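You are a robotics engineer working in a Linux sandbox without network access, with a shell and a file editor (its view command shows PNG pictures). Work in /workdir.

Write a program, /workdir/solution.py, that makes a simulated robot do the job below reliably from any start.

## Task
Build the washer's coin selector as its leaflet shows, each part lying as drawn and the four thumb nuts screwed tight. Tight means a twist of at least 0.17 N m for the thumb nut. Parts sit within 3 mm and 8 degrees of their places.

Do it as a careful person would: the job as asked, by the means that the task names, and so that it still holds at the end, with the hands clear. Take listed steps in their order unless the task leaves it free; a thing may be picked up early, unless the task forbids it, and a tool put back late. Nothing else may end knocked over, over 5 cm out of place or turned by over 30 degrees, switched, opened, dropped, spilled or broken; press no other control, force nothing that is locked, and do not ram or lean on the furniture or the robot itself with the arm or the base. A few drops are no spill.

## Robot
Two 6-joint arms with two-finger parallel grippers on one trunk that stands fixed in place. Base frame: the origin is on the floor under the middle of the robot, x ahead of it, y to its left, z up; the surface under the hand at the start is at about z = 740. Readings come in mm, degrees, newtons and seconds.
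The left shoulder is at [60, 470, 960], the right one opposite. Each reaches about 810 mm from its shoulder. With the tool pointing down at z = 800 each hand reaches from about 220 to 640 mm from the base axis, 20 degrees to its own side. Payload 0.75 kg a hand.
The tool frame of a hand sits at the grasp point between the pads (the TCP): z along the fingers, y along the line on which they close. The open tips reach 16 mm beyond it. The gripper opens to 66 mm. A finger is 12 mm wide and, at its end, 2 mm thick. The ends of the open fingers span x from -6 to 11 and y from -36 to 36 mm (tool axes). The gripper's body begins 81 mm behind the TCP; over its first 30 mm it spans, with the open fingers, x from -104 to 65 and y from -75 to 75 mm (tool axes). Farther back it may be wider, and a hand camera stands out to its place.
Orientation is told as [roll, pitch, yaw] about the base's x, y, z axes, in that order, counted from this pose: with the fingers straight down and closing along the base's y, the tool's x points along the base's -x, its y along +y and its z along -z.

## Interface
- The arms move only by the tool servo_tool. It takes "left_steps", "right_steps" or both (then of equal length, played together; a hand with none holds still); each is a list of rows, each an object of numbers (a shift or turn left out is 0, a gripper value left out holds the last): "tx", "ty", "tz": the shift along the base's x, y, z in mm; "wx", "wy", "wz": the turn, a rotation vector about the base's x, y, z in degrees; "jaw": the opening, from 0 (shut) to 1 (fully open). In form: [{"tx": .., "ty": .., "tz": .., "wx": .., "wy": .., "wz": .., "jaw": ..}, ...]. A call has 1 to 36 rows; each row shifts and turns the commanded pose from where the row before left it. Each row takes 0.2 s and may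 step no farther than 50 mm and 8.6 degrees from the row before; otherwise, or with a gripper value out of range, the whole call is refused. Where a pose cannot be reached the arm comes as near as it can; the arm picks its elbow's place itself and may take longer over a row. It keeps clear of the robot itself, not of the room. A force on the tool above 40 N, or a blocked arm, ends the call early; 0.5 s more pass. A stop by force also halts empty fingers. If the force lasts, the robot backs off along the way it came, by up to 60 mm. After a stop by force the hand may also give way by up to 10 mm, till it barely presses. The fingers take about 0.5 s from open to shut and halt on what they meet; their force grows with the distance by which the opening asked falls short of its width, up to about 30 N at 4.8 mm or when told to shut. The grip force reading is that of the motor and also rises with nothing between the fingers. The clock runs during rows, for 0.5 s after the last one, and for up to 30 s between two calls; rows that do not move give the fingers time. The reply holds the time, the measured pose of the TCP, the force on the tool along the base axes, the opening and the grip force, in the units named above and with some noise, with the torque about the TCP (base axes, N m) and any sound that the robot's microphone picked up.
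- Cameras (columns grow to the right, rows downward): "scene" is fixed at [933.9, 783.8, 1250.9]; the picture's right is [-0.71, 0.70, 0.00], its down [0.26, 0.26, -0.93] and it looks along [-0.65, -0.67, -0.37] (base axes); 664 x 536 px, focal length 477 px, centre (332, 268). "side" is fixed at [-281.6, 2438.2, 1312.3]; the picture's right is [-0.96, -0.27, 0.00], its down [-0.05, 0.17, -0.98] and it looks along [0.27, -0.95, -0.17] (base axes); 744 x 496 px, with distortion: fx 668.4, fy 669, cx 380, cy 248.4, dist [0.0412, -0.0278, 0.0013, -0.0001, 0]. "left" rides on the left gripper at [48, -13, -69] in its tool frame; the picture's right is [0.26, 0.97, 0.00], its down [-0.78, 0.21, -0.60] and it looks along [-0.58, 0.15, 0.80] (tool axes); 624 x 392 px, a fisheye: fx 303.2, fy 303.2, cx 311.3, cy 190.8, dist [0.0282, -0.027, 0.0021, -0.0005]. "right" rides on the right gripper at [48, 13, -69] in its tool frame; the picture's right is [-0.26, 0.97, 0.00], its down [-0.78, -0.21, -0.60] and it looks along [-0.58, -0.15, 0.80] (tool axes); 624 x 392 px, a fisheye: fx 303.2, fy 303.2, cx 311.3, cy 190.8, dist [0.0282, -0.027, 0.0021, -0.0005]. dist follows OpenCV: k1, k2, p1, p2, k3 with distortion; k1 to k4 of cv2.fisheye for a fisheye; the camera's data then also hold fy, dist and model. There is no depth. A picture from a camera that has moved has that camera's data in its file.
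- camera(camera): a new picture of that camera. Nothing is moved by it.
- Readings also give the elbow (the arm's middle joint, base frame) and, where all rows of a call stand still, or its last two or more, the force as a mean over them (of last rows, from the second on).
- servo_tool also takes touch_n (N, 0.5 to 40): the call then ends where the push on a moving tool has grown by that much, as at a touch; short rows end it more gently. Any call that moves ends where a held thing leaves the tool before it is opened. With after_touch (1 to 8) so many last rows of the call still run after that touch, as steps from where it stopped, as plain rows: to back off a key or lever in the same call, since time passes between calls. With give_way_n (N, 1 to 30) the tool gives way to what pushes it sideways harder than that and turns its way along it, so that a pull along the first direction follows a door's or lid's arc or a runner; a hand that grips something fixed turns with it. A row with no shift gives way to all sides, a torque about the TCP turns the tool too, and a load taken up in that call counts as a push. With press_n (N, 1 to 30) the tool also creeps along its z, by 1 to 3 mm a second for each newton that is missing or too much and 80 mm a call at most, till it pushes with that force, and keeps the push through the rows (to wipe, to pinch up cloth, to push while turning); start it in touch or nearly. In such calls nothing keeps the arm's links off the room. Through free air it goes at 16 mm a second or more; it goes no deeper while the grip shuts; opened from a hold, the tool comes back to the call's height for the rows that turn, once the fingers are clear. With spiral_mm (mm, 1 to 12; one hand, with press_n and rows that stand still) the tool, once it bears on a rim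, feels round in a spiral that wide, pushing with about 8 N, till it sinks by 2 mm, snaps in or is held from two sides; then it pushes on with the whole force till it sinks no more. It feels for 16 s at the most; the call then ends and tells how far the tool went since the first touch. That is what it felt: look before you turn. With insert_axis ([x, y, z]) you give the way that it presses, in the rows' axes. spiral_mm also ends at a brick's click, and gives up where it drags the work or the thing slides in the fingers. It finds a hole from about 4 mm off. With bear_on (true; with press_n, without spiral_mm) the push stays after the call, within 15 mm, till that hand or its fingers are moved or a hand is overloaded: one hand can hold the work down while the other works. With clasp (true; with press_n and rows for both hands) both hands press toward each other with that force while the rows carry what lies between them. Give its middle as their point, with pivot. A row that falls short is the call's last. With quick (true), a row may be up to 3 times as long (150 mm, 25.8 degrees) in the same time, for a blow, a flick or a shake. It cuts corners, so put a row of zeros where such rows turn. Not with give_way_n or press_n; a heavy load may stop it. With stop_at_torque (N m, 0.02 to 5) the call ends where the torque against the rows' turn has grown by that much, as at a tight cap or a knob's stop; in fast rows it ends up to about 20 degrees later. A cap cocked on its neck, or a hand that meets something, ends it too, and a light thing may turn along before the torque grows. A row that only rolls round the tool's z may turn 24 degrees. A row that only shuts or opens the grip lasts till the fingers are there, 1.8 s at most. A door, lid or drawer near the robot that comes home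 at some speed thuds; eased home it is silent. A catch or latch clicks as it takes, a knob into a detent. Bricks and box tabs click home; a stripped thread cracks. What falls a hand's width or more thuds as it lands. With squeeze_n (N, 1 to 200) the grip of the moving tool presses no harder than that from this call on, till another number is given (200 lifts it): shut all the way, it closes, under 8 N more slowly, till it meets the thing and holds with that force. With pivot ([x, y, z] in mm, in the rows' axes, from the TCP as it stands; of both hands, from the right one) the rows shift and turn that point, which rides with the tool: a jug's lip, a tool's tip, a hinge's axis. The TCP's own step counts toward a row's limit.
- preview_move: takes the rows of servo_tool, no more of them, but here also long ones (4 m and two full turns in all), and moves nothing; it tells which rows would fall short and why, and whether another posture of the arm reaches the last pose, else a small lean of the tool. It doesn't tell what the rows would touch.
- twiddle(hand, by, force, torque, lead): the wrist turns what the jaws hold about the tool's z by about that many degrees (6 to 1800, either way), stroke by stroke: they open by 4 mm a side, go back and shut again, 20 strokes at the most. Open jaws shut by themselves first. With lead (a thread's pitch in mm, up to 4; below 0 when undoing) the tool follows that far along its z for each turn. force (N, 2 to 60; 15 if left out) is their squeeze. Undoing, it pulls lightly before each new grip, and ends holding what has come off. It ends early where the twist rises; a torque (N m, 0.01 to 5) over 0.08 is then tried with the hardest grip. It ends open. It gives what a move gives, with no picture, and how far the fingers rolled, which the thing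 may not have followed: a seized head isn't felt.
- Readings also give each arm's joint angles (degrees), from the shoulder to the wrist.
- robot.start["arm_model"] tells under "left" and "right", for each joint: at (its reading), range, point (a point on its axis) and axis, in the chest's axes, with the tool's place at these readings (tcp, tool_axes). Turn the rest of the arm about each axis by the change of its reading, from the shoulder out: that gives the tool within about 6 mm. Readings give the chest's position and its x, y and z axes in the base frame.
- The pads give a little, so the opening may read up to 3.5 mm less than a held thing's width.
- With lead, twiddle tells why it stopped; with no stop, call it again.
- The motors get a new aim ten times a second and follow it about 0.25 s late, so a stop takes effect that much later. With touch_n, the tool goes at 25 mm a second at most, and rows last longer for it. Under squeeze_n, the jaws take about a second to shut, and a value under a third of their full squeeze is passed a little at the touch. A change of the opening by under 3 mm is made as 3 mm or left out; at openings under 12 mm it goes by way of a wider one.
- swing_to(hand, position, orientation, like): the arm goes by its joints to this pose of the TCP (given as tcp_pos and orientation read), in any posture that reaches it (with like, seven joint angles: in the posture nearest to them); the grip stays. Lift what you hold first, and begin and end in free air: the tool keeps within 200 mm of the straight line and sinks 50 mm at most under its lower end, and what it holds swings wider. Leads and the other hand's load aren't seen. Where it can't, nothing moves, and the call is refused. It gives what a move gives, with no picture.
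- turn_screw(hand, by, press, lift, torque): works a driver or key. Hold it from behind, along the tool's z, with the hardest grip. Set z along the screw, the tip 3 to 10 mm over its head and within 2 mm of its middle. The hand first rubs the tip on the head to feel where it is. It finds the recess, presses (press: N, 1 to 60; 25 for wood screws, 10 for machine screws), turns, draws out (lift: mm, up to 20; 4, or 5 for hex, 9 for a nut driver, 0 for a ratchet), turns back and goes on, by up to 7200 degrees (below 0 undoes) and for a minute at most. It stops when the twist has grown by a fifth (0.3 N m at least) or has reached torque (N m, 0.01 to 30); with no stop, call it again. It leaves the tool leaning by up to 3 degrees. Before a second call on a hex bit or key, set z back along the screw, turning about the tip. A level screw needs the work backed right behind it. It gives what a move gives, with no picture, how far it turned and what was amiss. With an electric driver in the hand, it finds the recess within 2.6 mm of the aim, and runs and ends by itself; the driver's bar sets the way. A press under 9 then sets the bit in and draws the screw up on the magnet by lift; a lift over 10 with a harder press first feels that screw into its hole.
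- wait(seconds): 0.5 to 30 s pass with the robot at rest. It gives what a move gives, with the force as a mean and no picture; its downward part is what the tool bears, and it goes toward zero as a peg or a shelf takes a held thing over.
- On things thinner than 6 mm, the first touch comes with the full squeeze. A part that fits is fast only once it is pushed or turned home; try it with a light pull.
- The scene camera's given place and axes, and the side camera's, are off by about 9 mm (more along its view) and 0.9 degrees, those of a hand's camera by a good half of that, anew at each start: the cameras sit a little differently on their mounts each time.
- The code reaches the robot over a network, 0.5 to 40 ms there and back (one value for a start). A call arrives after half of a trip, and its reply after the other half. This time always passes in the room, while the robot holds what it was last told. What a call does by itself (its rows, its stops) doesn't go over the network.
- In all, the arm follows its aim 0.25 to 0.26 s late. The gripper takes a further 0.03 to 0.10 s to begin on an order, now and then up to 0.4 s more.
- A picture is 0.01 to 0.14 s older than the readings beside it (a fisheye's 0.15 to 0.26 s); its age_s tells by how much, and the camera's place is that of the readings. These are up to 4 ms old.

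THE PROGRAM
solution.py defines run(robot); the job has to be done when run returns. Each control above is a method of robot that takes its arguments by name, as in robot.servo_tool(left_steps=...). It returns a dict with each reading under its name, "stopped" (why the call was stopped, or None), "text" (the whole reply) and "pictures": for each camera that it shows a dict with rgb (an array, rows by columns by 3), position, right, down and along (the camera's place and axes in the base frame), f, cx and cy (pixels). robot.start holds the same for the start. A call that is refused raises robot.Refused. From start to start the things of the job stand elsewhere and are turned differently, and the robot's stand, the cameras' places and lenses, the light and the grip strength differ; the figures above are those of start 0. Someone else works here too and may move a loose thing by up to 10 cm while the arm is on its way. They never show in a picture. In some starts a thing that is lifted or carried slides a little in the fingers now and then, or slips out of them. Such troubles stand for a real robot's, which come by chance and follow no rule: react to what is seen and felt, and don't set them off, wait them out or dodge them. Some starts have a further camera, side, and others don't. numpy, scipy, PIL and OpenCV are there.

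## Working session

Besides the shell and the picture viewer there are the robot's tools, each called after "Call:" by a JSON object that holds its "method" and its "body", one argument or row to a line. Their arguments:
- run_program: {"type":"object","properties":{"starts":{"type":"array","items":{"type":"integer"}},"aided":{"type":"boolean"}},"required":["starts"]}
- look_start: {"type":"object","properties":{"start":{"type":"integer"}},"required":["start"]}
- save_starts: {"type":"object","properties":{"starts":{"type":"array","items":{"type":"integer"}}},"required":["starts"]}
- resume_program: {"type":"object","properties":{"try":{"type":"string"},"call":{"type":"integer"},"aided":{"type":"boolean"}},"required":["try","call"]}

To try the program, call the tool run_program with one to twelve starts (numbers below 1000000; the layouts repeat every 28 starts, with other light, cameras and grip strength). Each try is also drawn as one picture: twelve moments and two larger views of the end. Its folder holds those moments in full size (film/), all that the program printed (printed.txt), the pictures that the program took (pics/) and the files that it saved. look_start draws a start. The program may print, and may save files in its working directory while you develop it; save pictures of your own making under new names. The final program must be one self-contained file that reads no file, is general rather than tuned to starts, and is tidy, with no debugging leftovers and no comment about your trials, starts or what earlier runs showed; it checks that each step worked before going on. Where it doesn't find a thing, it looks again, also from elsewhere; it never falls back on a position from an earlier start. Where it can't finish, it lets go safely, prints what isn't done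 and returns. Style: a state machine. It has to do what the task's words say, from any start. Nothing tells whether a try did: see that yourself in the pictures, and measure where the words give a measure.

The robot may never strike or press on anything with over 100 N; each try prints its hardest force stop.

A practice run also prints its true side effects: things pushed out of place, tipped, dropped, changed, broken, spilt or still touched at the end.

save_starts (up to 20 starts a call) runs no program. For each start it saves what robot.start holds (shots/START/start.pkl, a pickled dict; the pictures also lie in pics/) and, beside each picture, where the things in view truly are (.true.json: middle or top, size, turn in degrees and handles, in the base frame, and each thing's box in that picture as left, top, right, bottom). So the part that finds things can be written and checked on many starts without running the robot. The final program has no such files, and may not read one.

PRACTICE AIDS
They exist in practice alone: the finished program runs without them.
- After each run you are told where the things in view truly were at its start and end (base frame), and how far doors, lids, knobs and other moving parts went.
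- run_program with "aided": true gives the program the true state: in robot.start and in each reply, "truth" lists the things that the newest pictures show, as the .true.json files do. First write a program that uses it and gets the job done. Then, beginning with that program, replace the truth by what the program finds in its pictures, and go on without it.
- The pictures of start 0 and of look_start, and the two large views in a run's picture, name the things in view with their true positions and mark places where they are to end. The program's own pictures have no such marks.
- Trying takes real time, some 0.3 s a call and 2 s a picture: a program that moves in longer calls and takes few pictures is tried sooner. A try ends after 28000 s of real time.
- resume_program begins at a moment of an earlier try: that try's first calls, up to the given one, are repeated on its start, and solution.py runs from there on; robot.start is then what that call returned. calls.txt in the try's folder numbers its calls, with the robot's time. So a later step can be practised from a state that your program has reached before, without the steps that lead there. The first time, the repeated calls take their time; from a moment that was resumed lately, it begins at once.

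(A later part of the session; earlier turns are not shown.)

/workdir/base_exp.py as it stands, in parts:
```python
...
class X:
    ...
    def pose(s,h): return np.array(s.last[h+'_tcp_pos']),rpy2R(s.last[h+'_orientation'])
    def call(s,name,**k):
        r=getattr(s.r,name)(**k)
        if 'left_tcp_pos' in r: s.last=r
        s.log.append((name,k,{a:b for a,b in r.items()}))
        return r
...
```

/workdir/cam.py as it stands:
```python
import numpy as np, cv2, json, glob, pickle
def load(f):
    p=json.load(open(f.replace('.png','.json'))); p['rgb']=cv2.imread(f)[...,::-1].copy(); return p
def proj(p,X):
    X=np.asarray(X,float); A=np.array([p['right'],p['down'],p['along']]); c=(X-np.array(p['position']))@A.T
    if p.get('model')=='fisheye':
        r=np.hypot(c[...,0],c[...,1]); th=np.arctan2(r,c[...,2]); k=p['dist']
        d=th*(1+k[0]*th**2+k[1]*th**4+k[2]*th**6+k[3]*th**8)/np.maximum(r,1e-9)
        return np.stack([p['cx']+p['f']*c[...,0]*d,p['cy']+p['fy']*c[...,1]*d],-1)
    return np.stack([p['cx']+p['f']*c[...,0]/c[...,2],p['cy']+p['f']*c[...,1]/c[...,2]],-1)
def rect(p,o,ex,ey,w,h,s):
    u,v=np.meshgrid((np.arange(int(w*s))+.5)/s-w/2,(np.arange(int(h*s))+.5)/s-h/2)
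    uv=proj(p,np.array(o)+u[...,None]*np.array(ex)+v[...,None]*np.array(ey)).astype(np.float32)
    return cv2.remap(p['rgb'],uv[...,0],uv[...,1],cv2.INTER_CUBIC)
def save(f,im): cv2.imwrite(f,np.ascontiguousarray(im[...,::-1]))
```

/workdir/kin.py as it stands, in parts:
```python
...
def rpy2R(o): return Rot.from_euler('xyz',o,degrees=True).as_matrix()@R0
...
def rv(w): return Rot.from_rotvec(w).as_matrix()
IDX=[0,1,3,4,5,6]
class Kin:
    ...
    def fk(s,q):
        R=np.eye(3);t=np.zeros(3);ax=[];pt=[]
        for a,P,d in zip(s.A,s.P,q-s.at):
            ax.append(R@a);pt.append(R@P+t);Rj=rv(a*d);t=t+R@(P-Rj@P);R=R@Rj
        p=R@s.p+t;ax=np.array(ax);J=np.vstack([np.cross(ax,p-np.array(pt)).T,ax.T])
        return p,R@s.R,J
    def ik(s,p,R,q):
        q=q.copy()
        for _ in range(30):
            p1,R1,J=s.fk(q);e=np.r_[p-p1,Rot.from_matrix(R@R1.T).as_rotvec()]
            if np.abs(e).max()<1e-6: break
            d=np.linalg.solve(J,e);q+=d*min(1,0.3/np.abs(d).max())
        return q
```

Call:
{"method": "run_program", "body": {
  "starts": [4,22,6],
  "aided": true
}}

```text
start 4: the program crashed; ended at 88 s after 69 calls; force stops 0; side effects: none; picture: runs/008_start4/film.png
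truly, at the start (base frame, mm): long coin ramp middle [614.0, 76.0, 758.0], turned 30.0 degrees; short coin ramp middle [417.0, -317.0, 758.0], turned -4.0 degrees; parting wedge middle [364.0, 174.0, 758.0], turned -8.0 degrees; brake magnet middle [382.0, -46.0, 758.0], turned 162.0 degrees; gauge roller middle [372.0, -225.0, 758.0], turned -149.0 degrees; bounce anvil middle [608.0, -298.0, 758.0], turned -138.0 degrees; coin cradle middle [389.0, 17.0, 758.0], turned -74.0 degrees; return lever middle [514.0, -250.0, 758.0], turned -16.0 degrees; counting switch middle [587.0, -19.0, 758.0], turned 23.0 degrees; selector cover middle [540.0, 375.0, 776.0], turned -90.0 degrees; cover spacer middle [295.0, 82.0, 759.0], turned 128.0 degrees; cover spacer middle [306.0, 155.0, 759.0], turned 52.0 degrees; cover spacer middle [420.0, 390.0, 759.0], turned -90.0 degrees; cover spacer middle [396.0, 564.0, 746.0], turned 2.0 degrees; thumb nut middle [632.0, 240.0, 748.0], turned 5.0 degrees; thumb nut middle [379.0, 358.0, 757.0], turned 73.0 degrees
truly, at the end (base frame, mm): long coin ramp middle [614.0, 76.0, 758.0], turned 30.0 degrees; short coin ramp middle [417.0, -317.0, 758.0], turned -4.0 degrees; parting wedge middle [364.0, 174.0, 758.0], turned -8.0 degrees; brake magnet middle [382.0, -46.0, 758.0], turned 162.0 degrees; gauge roller middle [372.0, -225.0, 758.0], turned -149.0 degrees; coin cradle middle [389.0, 17.0, 758.0], turned -74.0 degrees; return lever middle [514.0, -250.0, 758.0], turned -16.0 degrees; counting switch middle [587.0, -19.0, 758.0], turned 23.0 degrees; selector cover middle [540.0, 375.0, 776.0], turned -90.0 degrees; cover spacer middle [295.0, 82.0, 759.0], turned 128.0 degrees; cover spacer middle [306.0, 155.0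, 759.0], turned 52.0 degrees; cover spacer middle [420.0, 390.0, 759.0], turned -90.0 degrees; cover spacer middle [396.0, 564.0, 746.0], turned 2.0 degrees; thumb nut middle [632.0, 240.0, 748.0], turned 5.0 degrees; thumb nut middle [379.0, 358.0, 757.0], turned 73.0 degrees; thumb nut middle [305.0, 413.0, 757.0], turned -18.0 degrees
wall 5490.602563381195
SHORT [490. 120. 840.]
SHORT [400. 200. 900.]
Traceback (most recent call last):
  File "solution.py", line 85, in run
    p1=pc+[dx,dy,z]; R1=tilted(h,p1,yaw,extra=ex); to(p1,R1); x.pic(h)
                                                   ~~^^^^^^^
  File "solution.py", line 79, in to
    w=Rot.from_matrix(R1@R.T).as_rotvec(degrees=True); n=int(max(np.linalg.norm(p1-p)/30,np.linalg.norm(w)/8))+1
                      ~~^~~~
ValueError: matmul: Input operand 0 does not have enough dimensions (has 0, gufunc core with signature (n?,k),(k,m?)->(n?,m?) requires 1)

start 22: the program crashed; ended at 3 s after 2 calls; force stops 0; side effects: none; picture: runs/008_start22/film.png
truly, at the start (base frame, mm): long coin ramp middle [611.0, -139.0, 758.0], turned -158.0 degrees; short coin ramp middle [502.0, -539.0, 758.0], turned 168.0 degrees; parting wedge middle [660.0, -76.0, 747.0], turned -18.0 degrees; brake magnet middle [585.0, -239.0, 758.0], turned -113.0 degrees; gauge roller middle [395.0, -473.0, 758.0], turned 36.0 degrees; bounce anvil middle [459.0, -463.0, 758.0], turned 100.0 degrees; coin cradle middle [529.0, -351.0, 758.0], turned 156.0 degrees; return lever middle [632.0, -475.0, 749.0], turned 82.0 degrees; counting switch middle [651.0, -282.0, 747.0], turned 67.0 degrees; selector cover middle [540.0, 125.0, 776.0], turned -90.0 degrees; cover spacer middle [589.0, -71.0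, 759.0], turned 141.0 degrees; cover spacer middle [387.0, -171.0, 759.0], turned 141.0 degrees; cover spacer middle [288.0, 156.0, 759.0], turned -2.0 degrees; cover spacer middle [391.0, 310.0, 746.0], turned 1.0 degrees; thumb nut middle [313.0, -250.0, 757.0], turned -135.0 degrees; thumb nut middle [323.0, -151.0, 757.0], turned -108.0 degrees
truly, at the end (base frame, mm): long coin ramp middle [611.0, -139.0, 758.0], turned -158.0 degrees; short coin ramp middle [502.0, -539.0, 758.0], turned 168.0 degrees; parting wedge middle [660.0, -76.0, 747.0], turned -18.0 degrees; brake magnet middle [585.0, -239.0, 758.0], turned -113.0 degrees; gauge roller middle [395.0, -473.0, 758.0], turned 36.0 degrees; bounce anvil middle [459.0, -463.0, 758.0], turned 100.0 degrees; coin cradle middle [529.0, -351.0, 758.0], turned 156.0 degrees; return lever middle [632.0, -475.0, 749.0], turned 82.0 degrees; counting switch middle [651.0, -282.0, 747.0], turned 67.0 degrees; selector cover middle [540.0, 125.0, 776.0], turned -90.0 degrees; cover spacer middle [589.0, -71.0, 759.0], turned 141.0 degrees; cover spacer middle [387.0, -171.0, 759.0], turned 141.0 degrees; cover spacer middle [288.0, 156.0, 759.0], turned -2.0 degrees; cover spacer middle [391.0, 310.0, 746.0], turned 1.0 degrees; thumb nut middle [313.0, -250.0, 757.0], turned -135.0 degrees; thumb nut middle [323.0, -151.0, 757.0], turned -108.0 degrees
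wall 5489.781468868256
Traceback (most recent call last):
  File "solution.py", line 85, in run
    p1=pc+[dx,dy,z]; R1=tilted(h,p1,yaw,extra=ex); to(p1,R1); x.pic(h)
                                                   ~~^^^^^^^
  File "solution.py", line 79, in to
    w=Rot.from_matrix(R1@R.T).as_rotvec(degrees=True); n=int(max(np.linalg.norm(p1-p)/30,np.linalg.norm(w)/8))+1
                      ~~^~~~
ValueError: matmul: Input operand 0 does not have enough dimensions (has 0, gufunc core with signature (n?,k),(k,m?)->(n?,m?) requires 1)

start 6: the program ran to its end; ended at 120 s after 94 calls; force stops 0; side effects: none; picture: runs/008_start6/film.png
truly, at the start (base frame, mm): long coin ramp middle [524.0, -256.0, 758.0], turned -101.0 degrees; short coin ramp middle [592.0, -445.0, 758.0], turned 151.0 degrees; parting wedge middle [345.0, -128.0, 758.0], turned 90.0 degrees; brake magnet middle [366.0, -78.0, 758.0], turned 166.0 degrees; gauge roller middle [620.0, -383.0, 758.0], turned 23.0 degrees; bounce anvil middle [439.0, -396.0, 758.0], turned -125.0 degrees; coin cradle middle [621.0, -162.0, 758.0], turned 160.0 degrees; return lever middle [351.0, -301.0, 758.0], turned -53.0 degrees; counting switch middle [522.0, -129.0, 758.0], turned -29.0 degrees; selector cover middle [590.0, 275.0, 776.0], turned -90.0 degrees; cover spacer middle [380.0, 136.0, 759.0], turned -117.0 degrees; cover spacer middle [565.0, 120.0, 759.0], turned 66.0 degrees; cover spacer middle [410.0, 308.0, 759.0], turned 35.0 degrees; cover spacer middle [388.0, 440.0, 759.0], turned 0.0 degrees; thumb nut middle [421.0, -20.0, 757.0], turned 124.0 degrees; thumb nut middle [642.0, 67.0, 757.0], turned 167.0 degrees
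truly, at the end (base frame, mm): long coin ramp middle [524.0, -256.0, 758.0], turned -101.0 degrees; short coin ramp middle [592.0, -445.0, 758.0], turned 151.0 degrees; parting wedge middle [345.0, -128.0, 758.0], turned 90.0 degrees; brake magnet middle [366.0, -78.0, 758.0], turned 166.0 degrees; gauge roller middle [620.0, -383.0, 758.0], turned 23.0 degrees; bounce anvil middle [439.0, -396.0, 758.0], turned -125.0 degrees; coin cradle middle [621.0, -162.0, 758.0], turned 160.0 degrees; return lever middle [351.0, -301.0, 758.0], turned -53.0 degrees; counting switch middle [522.0, -129.0, 758.0], turned -29.0 degrees; selector cover middle [590.0, 275.0, 776.0], turned -90.0 degrees; cover spacer middle [380.0, 136.0, 759.0], turned -117.0 degrees; cover spacer middle [565.0, 120.0, 759.0], turned 66.0 degrees; cover spacer middle [410.0, 308.0, 759.0], turned 35.0 degrees; cover spacer middle [388.0, 440.0, 759.0], turned 0.0 degrees; thumb nut middle [421.0, -20.0, 757.0], turned 124.0 degrees; thumb nut middle [642.0, 67.0, 757.0], turned 167.0 degrees
wall 5490.260699748993
SHORT [540.  20. 840.]
SHORT [400. 200. 900.]
SHORT [540.  20. 840.]
SHORT [ 400. -200.  900.]
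wall 5587.708706855774 97.44801068305969
```

```bash
cd /workdir; ls runs; tail -n 5 runs/0{08,09,10}*/printed.txt
```

```text
002_start1
004_start0
005_start4
006_start4
007_start4
008_start22
008_start4
008_start6
==> runs/008_start22/printed.txt <==
                                                   ~~^^^^^^^
  File "solution.py", line 79, in to
    w=Rot.from_matrix(R1@R.T).as_rotvec(degrees=True); n=int(max(np.linalg.norm(p1-p)/30,np.linalg.norm(w)/8))+1
                      ~~^~~~
ValueError: matmul: Input operand 0 does not have enough dimensions (has 0, gufunc core with signature (n?,k),(k,m?)->(n?,m?) requires 1)

==> runs/008_start4/printed.txt <==
                                                   ~~^^^^^^^
  File "solution.py", line 79, in to
    w=Rot.from_matrix(R1@R.T).as_rotvec(degrees=True); n=int(max(np.linalg.norm(p1-p)/30,np.linalg.norm(w)/8))+1
                      ~~^~~~
ValueError: matmul: Input operand 0 does not have enough dimensions (has 0, gufunc core with signature (n?,k),(k,m?)->(n?,m?) requires 1)

==> runs/008_start6/printed.txt <==
SHORT [540.  20. 840.]
SHORT [400. 200. 900.]
SHORT [540.  20. 840.]
SHORT [ 400. -200.  900.]
wall 5587.708706855774 97.44801068305969tail: cannot open 'runs/009*/printed.txt' for reading: No such file or directory
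tail: cannot open 'runs/010*/printed.txt' for reading: No such file or directory
```

```bash
cd /workdir; cat > an2.py <<'E'
from kin import *
import pickle,sys
log=pickle.load(open('runs/008_start6/log.pkl','rb'));st=log[0][2]
K={h:Kin(st,h) for h in('left','right')};prev=None;n=0
for nme,k,r in log[1:]:
    if 'cmd' not in r: continue
    h,p,R=r['cmd']; q=np.radians(r[h+'_joint angles'])[IDX]
    qm=K[h].ik(np.array(r[h+'_tcp_pos']),rpy2R(r[h+'_orientation']),q); qc=K[h].ik(p,R,q)
    n+=1
    if n<17 or 34<n<43: print(h[0],np.round(np.degrees(qm)).astype(int),'mv',np.degrees(qm-prev).round(1) if prev is not None else 0,'c-q',np.degrees(qc-qm))
    prev=qm
E
python3 an2.py
```

```text
l [44 53 46  0 52 45] mv 0 c-q [-0.03 -0.28 -0.88  0.13 -0.29 -0.18]
l [45 55 44  0 53 45] mv [ 0.7  1.7 -1.6  0.5  0.9  0.7] c-q [ 0.03 -0.49 -0.77  0.19 -0.15 -0.08]
l [43 54 46  0 52 44] mv [-1.8 -0.8  1.6 -0.5 -1.3 -1.6] c-q [ 0.29 -2.67  0.59 -0.47 -0.91  0.01]
l [45 54 45  0 53 45] mv [ 1.7  0.1 -0.8  0.5  1.   1. ] c-q [-0.05 -0.08 -1.28  0.15 -0.07  0.36]
l [45 54 45  0 53 45] mv [-0.   0.4 -0.6 -0.1  0.2  0.1] c-q [ 0.05 -0.28 -0.88  0.29 -0.13  0.34]
l [44 54 46  0 52 44] mv [-1.3 -0.2  1.  -0.7 -1.  -0.6] c-q [ 0.07 -2.72  0.7  -0.03 -0.97 -0.39]
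l [44 54 46  0 52 44] mv [ 0.5 -0.1  0.1  0.4 -0.   0.1] c-q [ 0.21 -1.4  -0.63  0.09 -0.12  0.1 ]
l [44 57 47  0 48 -1] mv [ -0.    2.4   1.2   0.2  -4.1 -44.9] c-q [ 0.22 -0.28 -0.33 -0.13 -0.08  0.03]
l [44 57 47  0 64 43] mv [-0.3 -0.1  0.3 -0.  15.8 44. ] c-q [-0.18 -1.13 -0.67 -0.06  0.02  0.29]
l [44 58 46  1 65 44] mv [ 0.5  1.1 -1.8  0.5  1.2  0.9] c-q [ 0.11 -0.72 -0.37  0.07 -0.14  0.19]
l [43 56 49 -1 63 43] mv [-1.4 -1.4  3.3 -1.3 -2.5 -1. ] c-q [ 0.05 -2.31 -0.65  0.17  0.28 -0.27]
l [44 57 47  0 64 44] mv [ 1.5  0.5 -1.4  1.1  1.3  1.1] c-q [-0.15 -0.08 -2.    0.18  0.84 -0.02]
l [44 57 47  0 64 44] mv [ 0.   0.  -0.1 -0.   0.   0. ] c-q [-0.05  0.08 -2.11  0.26  0.94  0.08]
l [43 56 49  0 63 43] mv [-1.3 -0.4  1.4 -0.8 -1.1 -0.9] c-q [-0.05 -2.12 -0.89  0.04  0.25 -0.3 ]
l [44 56 47  0 64 44] mv [ 0.6  0.  -1.5  0.4  1.2  0.4] c-q [-0.02 -0.95 -0.6   0.1  -0.16 -0.09]
l [40 58 47  0 50 80] mv [ -3.6   1.5  -0.7   0.3 -14.2  36.1] c-q [ 0.02 -0.62 -0.43 -0.16 -0.33  0.24]
r [45 55 44  0 53 45] mv [ 0.8  1.5 -1.7  0.1  0.7  0.8] c-q [-0.09 -0.74 -0.38  0.3  -0.02  0.03]
r [44 54 46 -1 52 44] mv [-1.5 -0.9  2.  -0.9 -1.6 -1.2] c-q [-0.06 -2.84  0.6   0.05 -0.55 -0.3 ]
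r [45 55 44  0 54 45] mv [ 1.6  0.8 -2.1  0.6  1.9  1.4] c-q [-0.32 -0.9   0.02  0.48 -0.54 -0.34]
r [45 55 44  0 54 46] mv [ 0.  -0.1  0.1  0.1  0.1  0.3] c-q [-0.25 -0.6  -0.33  0.42 -0.48 -0.55]
r [44 54 46  0 52 44] mv [-1.6 -0.4  1.9 -0.3 -1.8 -1.7] c-q [ 0.07 -2.77  0.38 -0.35 -0.53 -0.14]
r [44 54 45  0 53 45] mv [ 0.7 -0.1 -0.9 -0.2  1.   0.7] c-q [-0.04 -1.48  0.1   0.31 -0.7  -0.23]
r [44 57 46  0 48  0] mv [  0.1   3.    1.3   0.1  -4.4 -45. ] c-q [-0.09 -0.87  0.23  0.15 -0.27 -0.15]
r [48 58 47  0 45 48] mv [ 3.9  1.2  0.2  0.5 -3.2 48.7] c-q [ 0.16 -0.28 -0.8  -0.34 -0.06  0.32]
```

```bash
cd /workdir; cat base_exp.py kin.py > solution.py; cat >> solution.py <<'E'
def run(robot):
    x=X(robot); h='left'
    x.call('swing_to',hand='right',position=[300,-400,950],orientation=[0,0,0])
    K=Kin(robot.start,h)
    p=np.array([470,140,850.]);R=rpy2R([0,0,0])
    x.call('swing_to',hand=h,position=list(p),orientation=[0,0,0])
    def qm(): return K.ik(*x.pose(h),np.radians(x.last[h+'_joint angles'])[IDX])
    q=K.ik(p,R,qm()); print('swing c-q',np.degrees(q-qm()))
    def to(qs,still=2):
        nonlocal p,R
        rows=[]; q0=qm()
        for qq in qs:
            p1,R1,_=K.fk(qq); w=Rot.from_matrix(R1@R.T).as_rotvec(degrees=True); d=p1-p
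            rows.append(dict(tx=d[0],ty=d[1],tz=d[2],wx=w[0],wy=w[1],wz=w[2])); p,R=p1,R1
        r=x.call('servo_tool',**{h+'_steps':rows+[{}]*still})
        print(len(qs),'dt %.1f'%(r['time_s']),'c',np.degrees(qq-q),'q',np.degrees(qm()-q),'c-q',np.degrees(qq-qm()),'F',r['left_mean force'])
    cur=q.copy()
    for v in ([0,1,0,0,0,0],[0,0,1,0,0,0],[.5,0,0,.5,.7,.5]):
        for n in (1,6):
            for a in (2,-2,2,-2,0):
                t=q+np.radians(a*np.array(v)); to([cur+(t-cur)*(i+1)/n for i in range(n)]); cur=t
E
```

```text
(no output)
```

Call:
{"method": "run_program", "body": {
  "starts": [4]
}}

```text
start 4: the program ran to its end; ended at 53 s after 32 calls; force stops 0; side effects: none; picture: runs/009_start4/film.png
truly, at the start (base frame, mm): long coin ramp middle [614.0, 76.0, 758.0], turned 30.0 degrees; short coin ramp middle [417.0, -317.0, 758.0], turned -4.0 degrees; parting wedge middle [364.0, 174.0, 758.0], turned -8.0 degrees; brake magnet middle [382.0, -46.0, 758.0], turned 162.0 degrees; gauge roller middle [372.0, -225.0, 758.0], turned -149.0 degrees; bounce anvil middle [608.0, -298.0, 758.0], turned -138.0 degrees; coin cradle middle [389.0, 17.0, 758.0], turned -74.0 degrees; return lever middle [514.0, -250.0, 758.0], turned -16.0 degrees; counting switch middle [587.0, -19.0, 758.0], turned 23.0 degrees; selector cover middle [540.0, 375.0, 776.0], turned -90.0 degrees; cover spacer middle [295.0, 82.0, 759.0], turned 128.0 degrees; cover spacer middle [306.0, 155.0, 759.0], turned 52.0 degrees; cover spacer middle [420.0, 390.0, 759.0], turned -90.0 degrees; cover spacer middle [396.0, 564.0, 746.0], turned 2.0 degrees; thumb nut middle [632.0, 240.0, 748.0], turned 5.0 degrees; thumb nut middle [379.0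, 358.0, 757.0], turned 73.0 degrees
truly, at the end (base frame, mm): long coin ramp middle [614.0, 76.0, 758.0], turned 30.0 degrees; short coin ramp middle [417.0, -317.0, 758.0], turned -4.0 degrees; parting wedge middle [364.0, 174.0, 758.0], turned -8.0 degrees; brake magnet middle [382.0, -46.0, 758.0], turned 162.0 degrees; gauge roller middle [372.0, -225.0, 758.0], turned -149.0 degrees; bounce anvil middle [608.0, -298.0, 758.0], turned -138.0 degrees; coin cradle middle [389.0, 17.0, 758.0], turned -74.0 degrees; return lever middle [514.0, -250.0, 758.0], turned -16.0 degrees; counting switch middle [587.0, -19.0, 758.0], turned 23.0 degrees; selector cover middle [540.0, 375.0, 776.0], turned -90.0 degrees; cover spacer middle [295.0, 82.0, 759.0], turned 128.0 degrees; cover spacer middle [306.0, 155.0, 759.0], turned 52.0 degrees; cover spacer middle [420.0, 390.0, 759.0], turned -90.0 degrees; cover spacer middle [396.0, 564.0, 746.0], turned 2.0 degrees; thumb nut middle [632.0, 240.0, 748.0], turned 5.0 degrees; thumb nut middle [379.0, 358.0, 757.0], turned 73.0 degrees
 q [-0.08  0.77  1.49 -0.06  0.09 -0.29] c-q [ 0.08 -0.77  0.51  0.06 -0.09  0.29] F [2.03, -1.47, 3.34]
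1 dt 24.5 c [ 0.  0. -2.  0.  0.  0.] q [-0.03  0.93 -2.06  0.16  0.37 -0.08] c-q [ 0.03 -0.93  0.06 -0.16 -0.37  0.08] F [-12.39, 9.62, -0.13]
1 dt 25.6 c [0. 0. 0. 0. 0. 0.] q [-0.07  0.88 -0.74  0.16  0.38 -0.23] c-q [ 0.07 -0.88  0.74 -0.16 -0.38  0.23] F [1.96, -1.8, 3.54]
6 dt 27.8 c [0. 0. 2. 0. 0. 0.] q [-0.03  0.91  2.17  0.04 -0.16 -0.08] c-q [ 0.03 -0.91 -0.17 -0.04  0.16  0.08] F [0.63, -0.29, 1.02]
6 dt 29.9 c [ 0.  0. -2.  0.  0.  0.] q [-0.01  0.94 -1.22 -0.13  0.13 -0.07] c-q [ 0.01 -0.94 -0.78  0.13 -0.13  0.07] F [-7.8, 6.13, -1.0]
6 dt 32.0 c [0. 0. 2. 0. 0. 0.] q [-0.06  0.99  2.05 -0.05 -0.06 -0.08] c-q [ 0.06 -0.99 -0.05  0.05  0.06  0.08] F [6.84, -5.15, 0.57]
6 dt 34.1 c [ 0.  0. -2.  0.  0.  0.] q [-0.04  0.99 -1.13 -0.05 -0.07 -0.02] c-q [ 0.04 -0.99 -0.87  0.05  0.07  0.02] F [-6.78, 5.23, -1.06]
6 dt 36.3 c [0. 0. 0. 0. 0. 0.] q [-0.06  1.01  0.22  0.03 -0.22 -0.17] c-q [ 0.06 -1.01 -0.22 -0.03  0.22  0.17] F [2.79, -2.59, -0.05]
1 dt 37.4 c [1.  0.  0.  1.  1.4 1. ] q [0.86 0.98 0.26 1.09 1.55 0.89] c-q [ 0.14 -0.98 -0.26 -0.09 -0.15  0.11] F [-6.41, 5.53, -0.27]
1 dt 38.5 c [-1.   0.   0.  -1.  -1.4 -1. ] q [-1.17  0.94  0.33 -0.81 -1.44 -0.79] c-q [ 0.17 -0.94 -0.33 -0.19  0.04 -0.21] F [5.8, -4.27, 1.03]
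1 dt 39.6 c [1.  0.  0.  1.  1.4 1. ] q [0.97 1.07 0.2  1.04 1.17 0.72] c-q [ 0.03 -1.07 -0.2  -0.04  0.23  0.28] F [6.41, -5.19, -0.39]
1 dt 40.8 c [-1.   0.   0.  -1.  -1.4 -1. ] q [-1.1   0.91  0.42 -0.75 -1.42 -1.04] c-q [ 0.1  -0.91 -0.42 -0.25  0.02  0.04] F [5.76, -4.09, -0.27]
1 dt 41.9 c [ 0.  0.  0. -0.  0.  0.] q [-0.23  0.95  0.4  -0.14 -0.23 -0.49] c-q [ 0.23 -0.95 -0.4   0.14  0.23  0.49] F [2.98, -2.18, -0.02]
6 dt 44.0 c [1.  0.  0.  1.  1.4 1. ] q [0.83 1.   0.34 0.81 1.14 0.84] c-q [ 0.17 -1.   -0.34  0.19  0.26  0.16] F [3.31, -2.7, -0.52]
6 dt 46.1 c [-1.   0.   0.  -1.  -1.4 -1. ] q [-0.94  1.    0.44 -0.9  -1.56 -1.12] c-q [-0.06 -1.   -0.44 -0.1   0.16  0.12] F [3.5, -2.8, 0.49]
6 dt 48.3 c [1.  0.  0.  1.  1.4 1. ] q [0.84 1.   0.56 0.89 0.86 0.73] c-q [ 0.16 -1.   -0.56  0.11  0.54  0.27] F [2.9, -1.71, -0.57]
6 dt 50.4 c [-1.   0.   0.  -1.  -1.4 -1. ] q [-1.02  0.92  0.66 -0.72 -1.31 -1.27] c-q [ 0.02 -0.92 -0.66 -0.28 -0.09  0.27] F [-2.97, 2.03, -0.28]
6 dt 52.5 c [ 0.  0.  0. -0.  0.  0.] q [-0.34  0.96  0.47  0.06 -0.07 -0.57] c-q [ 0.34 -0.96 -0.47 -0.06  0.07  0.57] F [-6.15, 4.98, -1.16]
```

```bash
cd /workdir; cat $(ls -d runs/* | tail -1)/printed.txt | sed 's/  */ /g' | head -20
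```

```text
swing c-q [ 0.22 -0.25 -1.2 0.16 0.05 0.07]
1 dt 4.9 c [0. 2. 0. 0. 0. 0.] q [-0.14 2.26 0.95 -0.07 0.06 0.04] c-q [ 0.14 -0.26 -0.95 0.07 -0.06 -0.04] F [-11.49, 9.71, 1.13]
1 dt 6.0 c [ 0. -2. 0. 0. 0. 0.] q [-0.14 -0.42 0.97 -0.11 -0.2 -0. ] c-q [ 0.14 -1.58 -0.97 0.11 0.2 0. ] F [11.17, -9.06, -3.25]
1 dt 7.1 c [0. 2. 0. 0. 0. 0.] q [-0.18 2.25 0.96 -0.05 -0.22 -0.1 ] c-q [ 0.18 -0.25 -0.96 0.05 0.22 0.1 ] F [-8.33, 6.93, 1.69]
1 dt 8.2 c [ 0. -2. 0. 0. 0. 0.] q [-0.18 0.4 0.52 -0.05 0.14 -0.07] c-q [ 0.18 -2.4 -0.52 0.05 -0.14 0.07] F [4.69, -3.78, -5.12]
1 dt 9.4 c [0. 0. 0. 0. 0. 0.] q [-0.18 0.55 0.56 0.12 -0.18 -0.12] c-q [ 0.18 -0.55 -0.56 -0.12 0.18 0.12] F [-5.65, 4.7, 1.8]
6 dt 11.5 c [0. 2. 0. 0. 0. 0.] q [-0.16 2.52 0.23 0.04 0.17 -0.01] c-q [ 0.16 -0.52 -0.23 -0.04 -0.17 0.01] F [-5.69, 4.74, 2.62]
6 dt 13.6 c [ 0. -2. 0. 0. 0. 0.] q [-0.05 -0.13 0.21 0.04 0.28 0.14] c-q [ 0.05 -1.87 -0.21 -0.04 -0.28 -0.14] F [10.62, -8.06, -4.19]
6 dt 15.8 c [0. 2. 0. 0. 0. 0.] q [-0.06 2.47 0.46 -0.01 -0.09 0.21] c-q [ 0.06 -0.47 -0.46 0.01 0.09 -0.21] F [-3.65, 2.99, 2.38]
6 dt 17.9 c [ 0. -2. 0. 0. 0. 0.] q [-0.05 0.28 0.45 -0.14 -0.11 0.2 ] c-q [ 0.05 -2.28 -0.45 0.14 0.11 -0.2 ] F [7.27, -5.66, -5.56]
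6 dt 20.0 c [0. 0. 0. 0. 0. 0.] q [-0.03 0.38 0.26 -0.13 -0.16 0.31] c-q [ 0.03 -0.38 -0.26 0.13 0.16 -0.31] F [-1.35, 1.77, 3.12]
1 dt 21.1 c [0. 0. 2. 0. 0. 0.] q [-0.07 0.63 2. -0.06 -0.15 -0.08] c-q [ 0.07 -0.63 -0. 0.06 0.15 0.08] F [2.22, -1.83, 2.89]
1 dt 22.3 c [ 0. 0. -2. 0. 0. 0.] q [-0.04 0.75 -1.62 0. 0.22 -0.25] c-q [ 0.04 -0.75 -0.38 -0. -0.22 0.25] F [-11.28, 8.74, 0.2]
1 dt 23.4 c [0. 0. 2. 0. 0. 0.] q [-0.08 0.77 1.49 -0.06 0.09 -0.29] c-q [ 0.08 -0.77 0.51 0.06 -0.09 0.29] F [2.03, -1.47, 3.34]
1 dt 24.5 c [ 0. 0. -2. 0. 0. 0.] q [-0.03 0.93 -2.06 0.16 0.37 -0.08] c-q [ 0.03 -0.93 0.06 -0.16 -0.37 0.08] F [-12.39, 9.62, -0.13]
1 dt 25.6 c [0. 0. 0. 0. 0. 0.] q [-0.07 0.88 -0.74 0.16 0.38 -0.23] c-q [ 0.07 -0.88 0.74 -0.16 -0.38 0.23] F [1.96, -1.8, 3.54]
6 dt 27.8 c [0. 0. 2. 0. 0. 0.] q [-0.03 0.91 2.17 0.04 -0.16 -0.08] c-q [ 0.03 -0.91 -0.17 -0.04 0.16 0.08] F [0.63, -0.29, 1.02]
6 dt 29.9 c [ 0. 0. -2. 0. 0. 0.] q [-0.01 0.94 -1.22 -0.13 0.13 -0.07] c-q [ 0.01 -0.94 -0.78 0.13 -0.13 0.07] F [-7.8, 6.13, -1.0]
6 dt 32.0 c [0. 0. 2. 0. 0. 0.] q [-0.06 0.99 2.05 -0.05 -0.06 -0.08] c-q [ 0.06 -0.99 -0.05 0.05 0.06 0.08] F [6.84, -5.15, 0.57]
6 dt 34.1 c [ 0. 0. -2. 0. 0. 0.] q [-0.04 0.99 -1.13 -0.05 -0.07 -0.02] c-q [ 0.04 -0.99 -0.87 0.05 0.07 0.02] F [-6.78, 5.23, -1.06]
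```

```bash
cd /workdir
python3 - <<'E'
from cam import *
fs=sorted(glob.glob('runs/008_start4/pics/*_left.png'))[1:]
print(fs)
T=[rect(load(f),[490,100,757],[0,-1,0],[-1,0,0],230,170,3.3) for f in (fs[0],fs[2],fs[3],fs[6])]
save('pics/m1.png',np.vstack([np.hstack(T[:2]),np.hstack(T[2:])]))
E
```

```text
['runs/008_start4/pics/005_left.png', 'runs/008_start4/pics/013_left.png', 'runs/008_start4/pics/015_left.png', 'runs/008_start4/pics/018_left.png', 'runs/008_start4/pics/026_left.png', 'runs/008_start4/pics/028_left.png', 'runs/008_start4/pics/031_left.png', 'runs/008_start4/pics/039_left.png', 'runs/008_start4/pics/042_left.png', 'runs/008_start4/pics/044_left.png', 'runs/008_start4/pics/053_left.png', 'runs/008_start4/pics/055_left.png']
```

View /workdir/pics/m1.png

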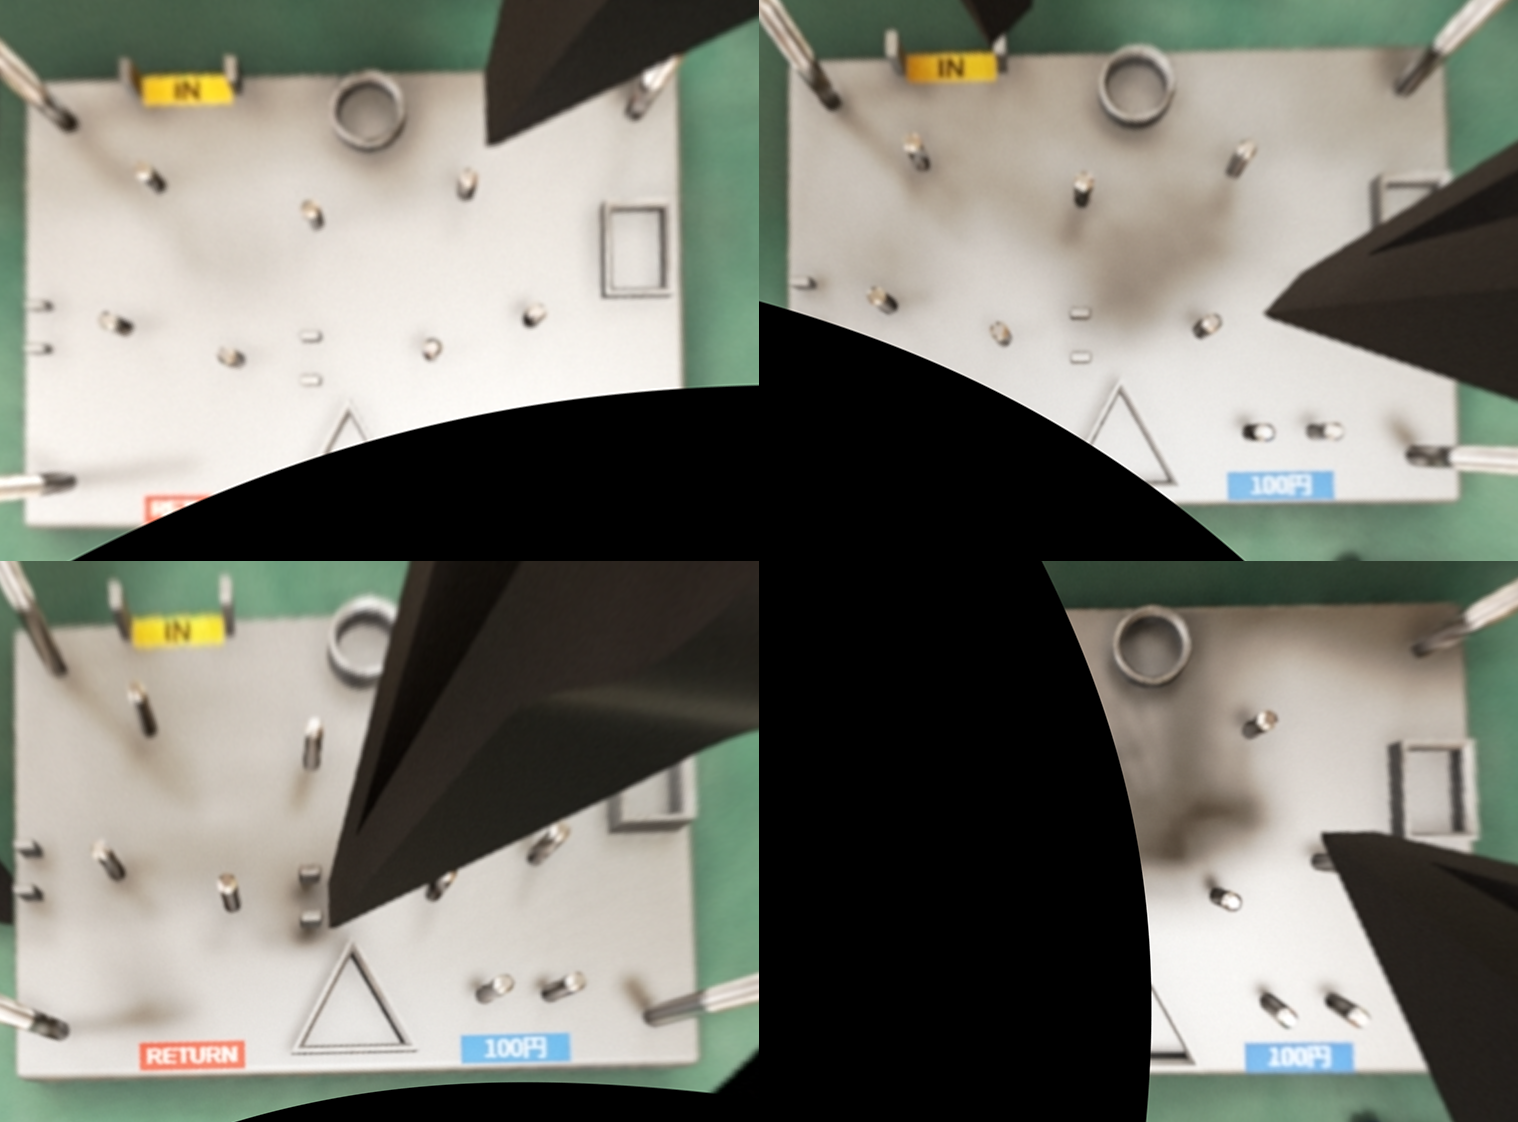

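```bash
cd /workdir; cat > ba_plate.py <<'E'
import numpy as np, cv2, glob, pickle, sys
from scipy.optimize import least_squares
from scipy.sparse import lil_matrix
from kin import *
from cam import load, save
P0=dict(W=97,H=67,T=8, su=84,sv=54,sr=3,sh=32, pr=2.2,ph=10,
 l1u=-57.4,l1v=34.1,l2u=-11,l2v=23.5,rou=33,rov=31.7,s1u=22.6,s1v=-14.3,s2u=52,s2v=-5.2,leu=-67.8,lev=-7.2,cru=-34.7,crv=-16.7,w1u=37.5,w1v=-45.5,w2u=56,w2v=-45.5,
 mu=3.7,mv=54.5,mo=11,mi=8.7,kh=5, au=82,av=14.6,aw=7.7,ah=11.7,wall=2, tu=0,tb=-56.5,tw=14,tt=-31,twall=2,
 i0=-62.4,i1=-35.6,i2=57.4,i3=66,r0=-62.4,r1=-32.5,r2=-64.4,r3=-56,b0=30,b1=61,b2=-64,b3=-56,
 gu=-12.5,gv=-16.7,gd=6.4,gw=2.5,gt=1.2,gh=6, hu=-92,hv=-7.5,hd=6.6)
def seg(a,b,n):
    a=np.array(a,float);b=np.array(b,float);t=(np.arange(n)+.5)/n*0.9+0.05
    return a+t[:,None]*(b-a),np.tile((b-a)/np.linalg.norm(b-a),(n,1))
def loop(pts,z,n): return [seg([*pts[i],z],[*pts[(i+1)%len(pts)],z],n if np.isscalar(n) else n[i]) for i in range(len(pts))]
def circ(u,v,r,z,n):
    a=np.arange(n)*2*np.pi/n;return [(np.c_[u+r*np.cos(a),v+r*np.sin(a),np.full(n,z)],np.c_[-np.sin(a),np.cos(a),0*a])]
def box(a,b,c,d): return [(a,c),(b,c),(b,d),(a,d)]
def cyl(u,v,r,z0,z1,n,eye):
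    d=eye[:2]-[u,v];L=np.hypot(*d);a=np.arctan2(d[1],d[0]);b=np.arccos(min(r/L,1))
    return [seg([u+r*np.cos(a+s*b),v+r*np.sin(a+s*b),z0],[u+r*np.cos(a+s*b),v+r*np.sin(a+s*b),z1],n) for s in(1,-1)]
def inset(pts,w):
    p=np.array(pts,float);d=np.roll(p,-1,0)-p;d/=np.linalg.norm(d,axis=1)[:,None];n=np.c_[-d[:,1],d[:,0]];m=np.roll(n,1,0)
    return p+w*(n+m)/(1+(n*m).sum(1))[:,None]
PINS=['l1','l2','ro','s1','s2','le','cr','w1','w2']
def model(P,eye):
    g=type('G',(),P);E=[];ok=[]
    def add(es,vis=True):
        for e in es:E.append(e);ok.append(np.broadcast_to(vis,len(e[0])))
    B=box(-g.W,g.W,-g.H,g.H);add(loop(B,0,[30,20,30,20]))
    for e,v in zip(loop(B,-g.T,[15,10,15,10]),(eye[1]<-g.H-25,eye[0]>g.W+25,eye[1]>g.H+25,eye[0]<-g.W-25)): add([e],v)
    for k in 'irb': add(loop(box(*[P[k+str(i)] for i in range(4)]),0,[8,3,8,3]))
    for a in(1,-1):
        for b in(1,-1): add(cyl(a*g.su,b*g.sv,g.sr,1,24,8,eye))
    for k in PINS: add(cyl(P[k+'u'],P[k+'v'],g.pr,0,8,4,eye),np.hypot(*(eye[:2]-[P[k+'u'],P[k+'v']]))>0.3*eye[2])
    add(circ(g.mu,g.mv,g.mo,g.kh,20)+circ(g.mu,g.mv,g.mi,g.kh,20))
    A=box(g.au-g.aw,g.au+g.aw,g.av-g.ah,g.av+g.ah);add(loop(A,g.kh,6)+loop(inset(A,-g.wall),g.kh,6))
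    A=[(g.tu-g.tw,g.tb),(g.tu+g.tw,g.tb),(g.tu,g.tt)];add(loop(A,g.kh,8)+loop(inset(A,-g.twall),g.kh,8))
    for u,v,d in((g.gu,g.gv,g.gd),(g.hu,g.hv,g.hd)):
        for s in(1,-1): add(loop(box(u-g.gw,u+g.gw,v+s*d-g.gt,v+s*d+g.gt),g.gh,[2,1,2,1]))
    return np.vstack([e[0] for e in E]),np.vstack([e[1] for e in E]),np.concatenate(ok)
def fish(c,I):
    f,cx,cy,k1,k2=I;r=np.hypot(c[...,0],c[...,1]);th=np.arctan2(r,c[...,2]);t=th*th
    d=f*th*(1+t*(k1+t*(k2+t*(0.0021-0.0005*t))))/np.maximum(r,1e-9)
    return np.stack([cx+c[...,0]*d,cy+c[...,1]*d],-1)
I0=np.array([303.2,311.3,190.8,0.0282,-0.027])
def tocam(X,x): return (X-x[3:])@rv(x[:3])
def match(V,P,I,L):
    x=V['x'];X,T,ok=model(P,x[3:]);uv=fish(tocam(X,x),I);t=fish(tocam(X+.1*T,x),I)-uv;t/=np.linalg.norm(t,axis=1)[:,None];n=np.c_[-t[:,1],t[:,0]]
    ok=ok&(uv[:,0]>8)&(uv[:,0]<616)&(uv[:,1]>5)&(uv[:,1]<387)
    ui=np.clip(uv.round().astype(int),0,[623,391]);ok&=~V['mask'][ui[:,1],ui[:,0]]
    s=np.arange(-L-1,L+1.01,.5);G=(uv[:,None]+s[None,:,None]*n[:,None]).astype(np.float32)
    pr=sum(cv2.remap(V['im'],G[...,0]+np.float32(k)*t[:,:1].astype(np.float32),G[...,1]+np.float32(k)*t[:,1:].astype(np.float32),cv2.INTER_LINEAR) for k in(-1,0,1))/3
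    g=np.linalg.norm(pr[:,2:]-pr[:,:-2],axis=2);s=s[1:-1]
    pk=(g[:,1:-1]>=g[:,:-2])&(g[:,1:-1]>g[:,2:]);sc=np.where(pk,np.minimum(g[:,1:-1],30)*np.exp(-.5*(s[1:-1]/(L*.5))**2),0);j=sc.argmax(1)+1;i=np.arange(len(j))
    a,b,c=g[i,j-1],g[i,j],g[i,j+1];d=s[j]+.25*(a-c)/np.minimum(a-2*b+c,-1e-6)
    ok&=(b>6)&(sc.max(1)>0)
    V['ok']=ok;V['n']=n[ok];V['t']=(uv+d[:,None]*n)[ok];V['eye']=x[3:].copy()
def res(V,x,P,I,X=None):
    if X is None: X=model(P,V['eye'])[0][V['ok']]
    return ((fish(tocam(X,x),I)-V['t'])*V['n']).sum(1)
def fitpose(V,P,I,Ls):
    for L in Ls:
        match(V,P,I,L);X=model(P,V['eye'])[0][V['ok']]
        V['x']=least_squares(lambda x:res(V,x,P,I,X),V['x'],loss='cauchy',f_scale=max(L/5,.5),x_scale=[.01]*3+[1]*3,max_nfev=15).x
    r=res(V,V['x'],P,I);return (np.abs(r)<.8).sum()
def draw(V,P,I,z=2):
    im=cv2.resize(V['rgb'],None,fx=z,fy=z,interpolation=cv2.INTER_CUBIC);X,T,ok=model(P,V['x'][3:])
    for u in fish(tocam(X[ok],V['x']),I): cv2.circle(im,tuple(int(a) for a in (u+.5)*z*16-8),14,(255,0,255),-1,cv2.LINE_AA,4)
    return im[::-1,::-1]
if __name__=='__main__':
    Vs=[];Rp=np.array([[0,1,0],[-1,0,0],[0,0,1.]]);rng=np.random.default_rng(0)
    for pat,c in(('runs/008_start4/pics/*_left.png',[487,106,759]),('runs/008_start6/pics/*_left.png',[540,0,759]),('runs/008_start6/pics/*_right.png',[540,0,759])):
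        for f in sorted(glob.glob(pat))[1:-1]:
            p=load(f);R=Rot.from_matrix(Rp.T@np.array([p['right'],p['down'],p['along']]).T);x=np.r_[R.as_rotvec(),Rp.T@(np.array(p['position'])-c)]
            im=cv2.GaussianBlur(p['rgb'].astype(np.float32),(0,0),.6);m=(cv2.GaussianBlur(p['rgb'],(0,0),1.5).max(2)<75).astype(np.uint8)
            m=cv2.dilate(cv2.morphologyEx(m,cv2.MORPH_OPEN,np.ones((9,9))),np.ones((11,11)))>0
            V=dict(f=f,rgb=p['rgb'],im=im,mask=m,x0=x.copy(),grp=pat);best=(0,x)
            for k in range(10):
                V['x']=x+(np.r_[0,0,0,rng.normal(size=3)*[6,6,3]] if k else 0)
                s=fitpose(V,P0,I0,(24,16,10,6,4,3))
                if s>best[0]:best=(s,V['x'])
            V['x']=best[1];print(f,best[0],V['ok'].sum(),V['x'][3:]-x[3:],Rot.from_matrix(rv(V['x'][:3])@R.as_matrix().T).as_rotvec(degrees=True));Vs.append(V)
    pickle.dump(Vs,open('Vs.pkl','wb'))
    save('pics/m1.png',np.vstack([np.hstack([draw(Vs[i],P0,I0,1.25) for i in r]) for r in((0,3),(14,25))]))
E
time python3 ba_plate.py
```

```text
runs/008_start4/pics/005_left.png 176 273 [0.97 8.53 0.23] [-1.23 -0.45  0.63]
runs/008_start4/pics/013_left.png 157 263 [1.64 7.91 0.54] [-1.18 -0.38  0.61]
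runs/008_start4/pics/015_left.png 152 136 [-3.48 -0.55 -1.94] [-0.29 -0.77 -1.27]
runs/008_start4/pics/018_left.png 153 306 [ 3.53  2.25 -4.21] [ 0.11  0.25 -0.28]
runs/008_start4/pics/026_left.png 165 284 [ 2.3   1.61 -4.11] [ 0.17  0.29 -1.16]
runs/008_start4/pics/028_left.png 100 72 [ 5.76  9.52 -6.5 ] [-0.57  1.97  0.38]
runs/008_start4/pics/031_left.png 85 96 [-7.73 -1.57 -5.95] [-0.29 -2.04 -0.69]
runs/008_start4/pics/039_left.png 90 144 [-7.24 -6.47 -6.34] [ 2.03 -1.82  0.27]
runs/008_start4/pics/042_left.png 184 332 [ 3.34 -2.62  0.21] [ 0.01  0.21 -1.09]
runs/008_start4/pics/044_left.png 158 243 [-9.46  1.95 -3.34] [-0.75  0.11 -0.35]
runs/008_start4/pics/053_left.png 157 272 [-10.07   0.43  -3.3 ] [-0.3  -0.04 -0.27]
runs/008_start6/pics/005_left.png 130 235 [-10.65  19.07 -10.69] [-3.01  0.42 -1.74]
runs/008_start6/pics/013_left.png 125 103 [ -9.1   17.27 -10.71] [-2.78  0.73 -1.61]
runs/008_start6/pics/015_left.png 74 160 [-16.12  35.18   3.47] [-10.84  -3.02  -4.05]
runs/008_start6/pics/018_left.png 112 159 [-21.19  11.18  -9.38] [-1.68 -4.21 -2.99]
runs/008_start6/pics/026_left.png 124 136 [-17.74  13.96  -6.06] [-3.24 -1.97 -3.09]
runs/008_start6/pics/028_left.png 59 86 [-8.29  0.31 -8.74] [ 0.02 -0.46 -3.73]
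runs/008_start6/pics/031_left.png 35 47 [-7.14 22.81 -6.64] [-1.64 -1.63 -3.93]
runs/008_start6/pics/039_left.png 44 72 [-1.32  9.37 22.35] [-7.57  6.36  3.08]
runs/008_start6/pics/042_left.png 67 106 [-6.09 11.36  2.21] [-4.95 -0.68 -3.51]
runs/008_start6/pics/044_left.png 114 156 [10.49 14.71 -4.29] [-1.27  3.9  -0.97]
runs/008_start6/pics/053_left.png 128 253 [ -1.18  25.83 -14.28] [-4.93 -1.2  -2.13]
runs/008_start6/pics/061_right.png 158 263 [-12.38  13.2    3.22] [-1.45 -4.15  0.88]
runs/008_start6/pics/070_right.png 155 245 [-9.43  7.21 -1.6 ] [ 0.69 -3.37  1.12]
runs/008_start6/pics/072_right.png 130 129 [-6.14  8.85  0.02] [ 0.53 -3.07  2.09]
runs/008_start6/pics/075_right.png 135 241 [-2.87 10.27  1.76] [-1.19 -1.11  1.85]
runs/008_start6/pics/083_right.png 148 262 [-4.91  3.79 -4.67] [ 1.69 -1.99  1.5 ]
runs/008_start6/pics/085_right.png 99 160 [-3.91  2.02 -7.45] [ 2.45 -1.79  2.51]
runs/008_start6/pics/088_right.png 102 119 [-3.64  7.3  -2.37] [ 2.72 -1.9   2.72]
runs/008_start6/pics/096_right.png 98 155 [-8.87 17.88  5.57] [-3.26 -3.4   3.14]
runs/008_start6/pics/099_right.png 157 292 [ 0.64  7.22 -2.15] [ 0.69 -1.43  2.99]
runs/008_start6/pics/101_right.png 127 162 [-7.73 11.82 -1.05] [ 0.16 -1.85  3.15]
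runs/008_start6/pics/109_right.png 115 209 [-11.49   5.42   8.11] [ 1.  -4.6  1.8]
real	0m27.937s
user	0m27.212s
sys	0m0.531s
```

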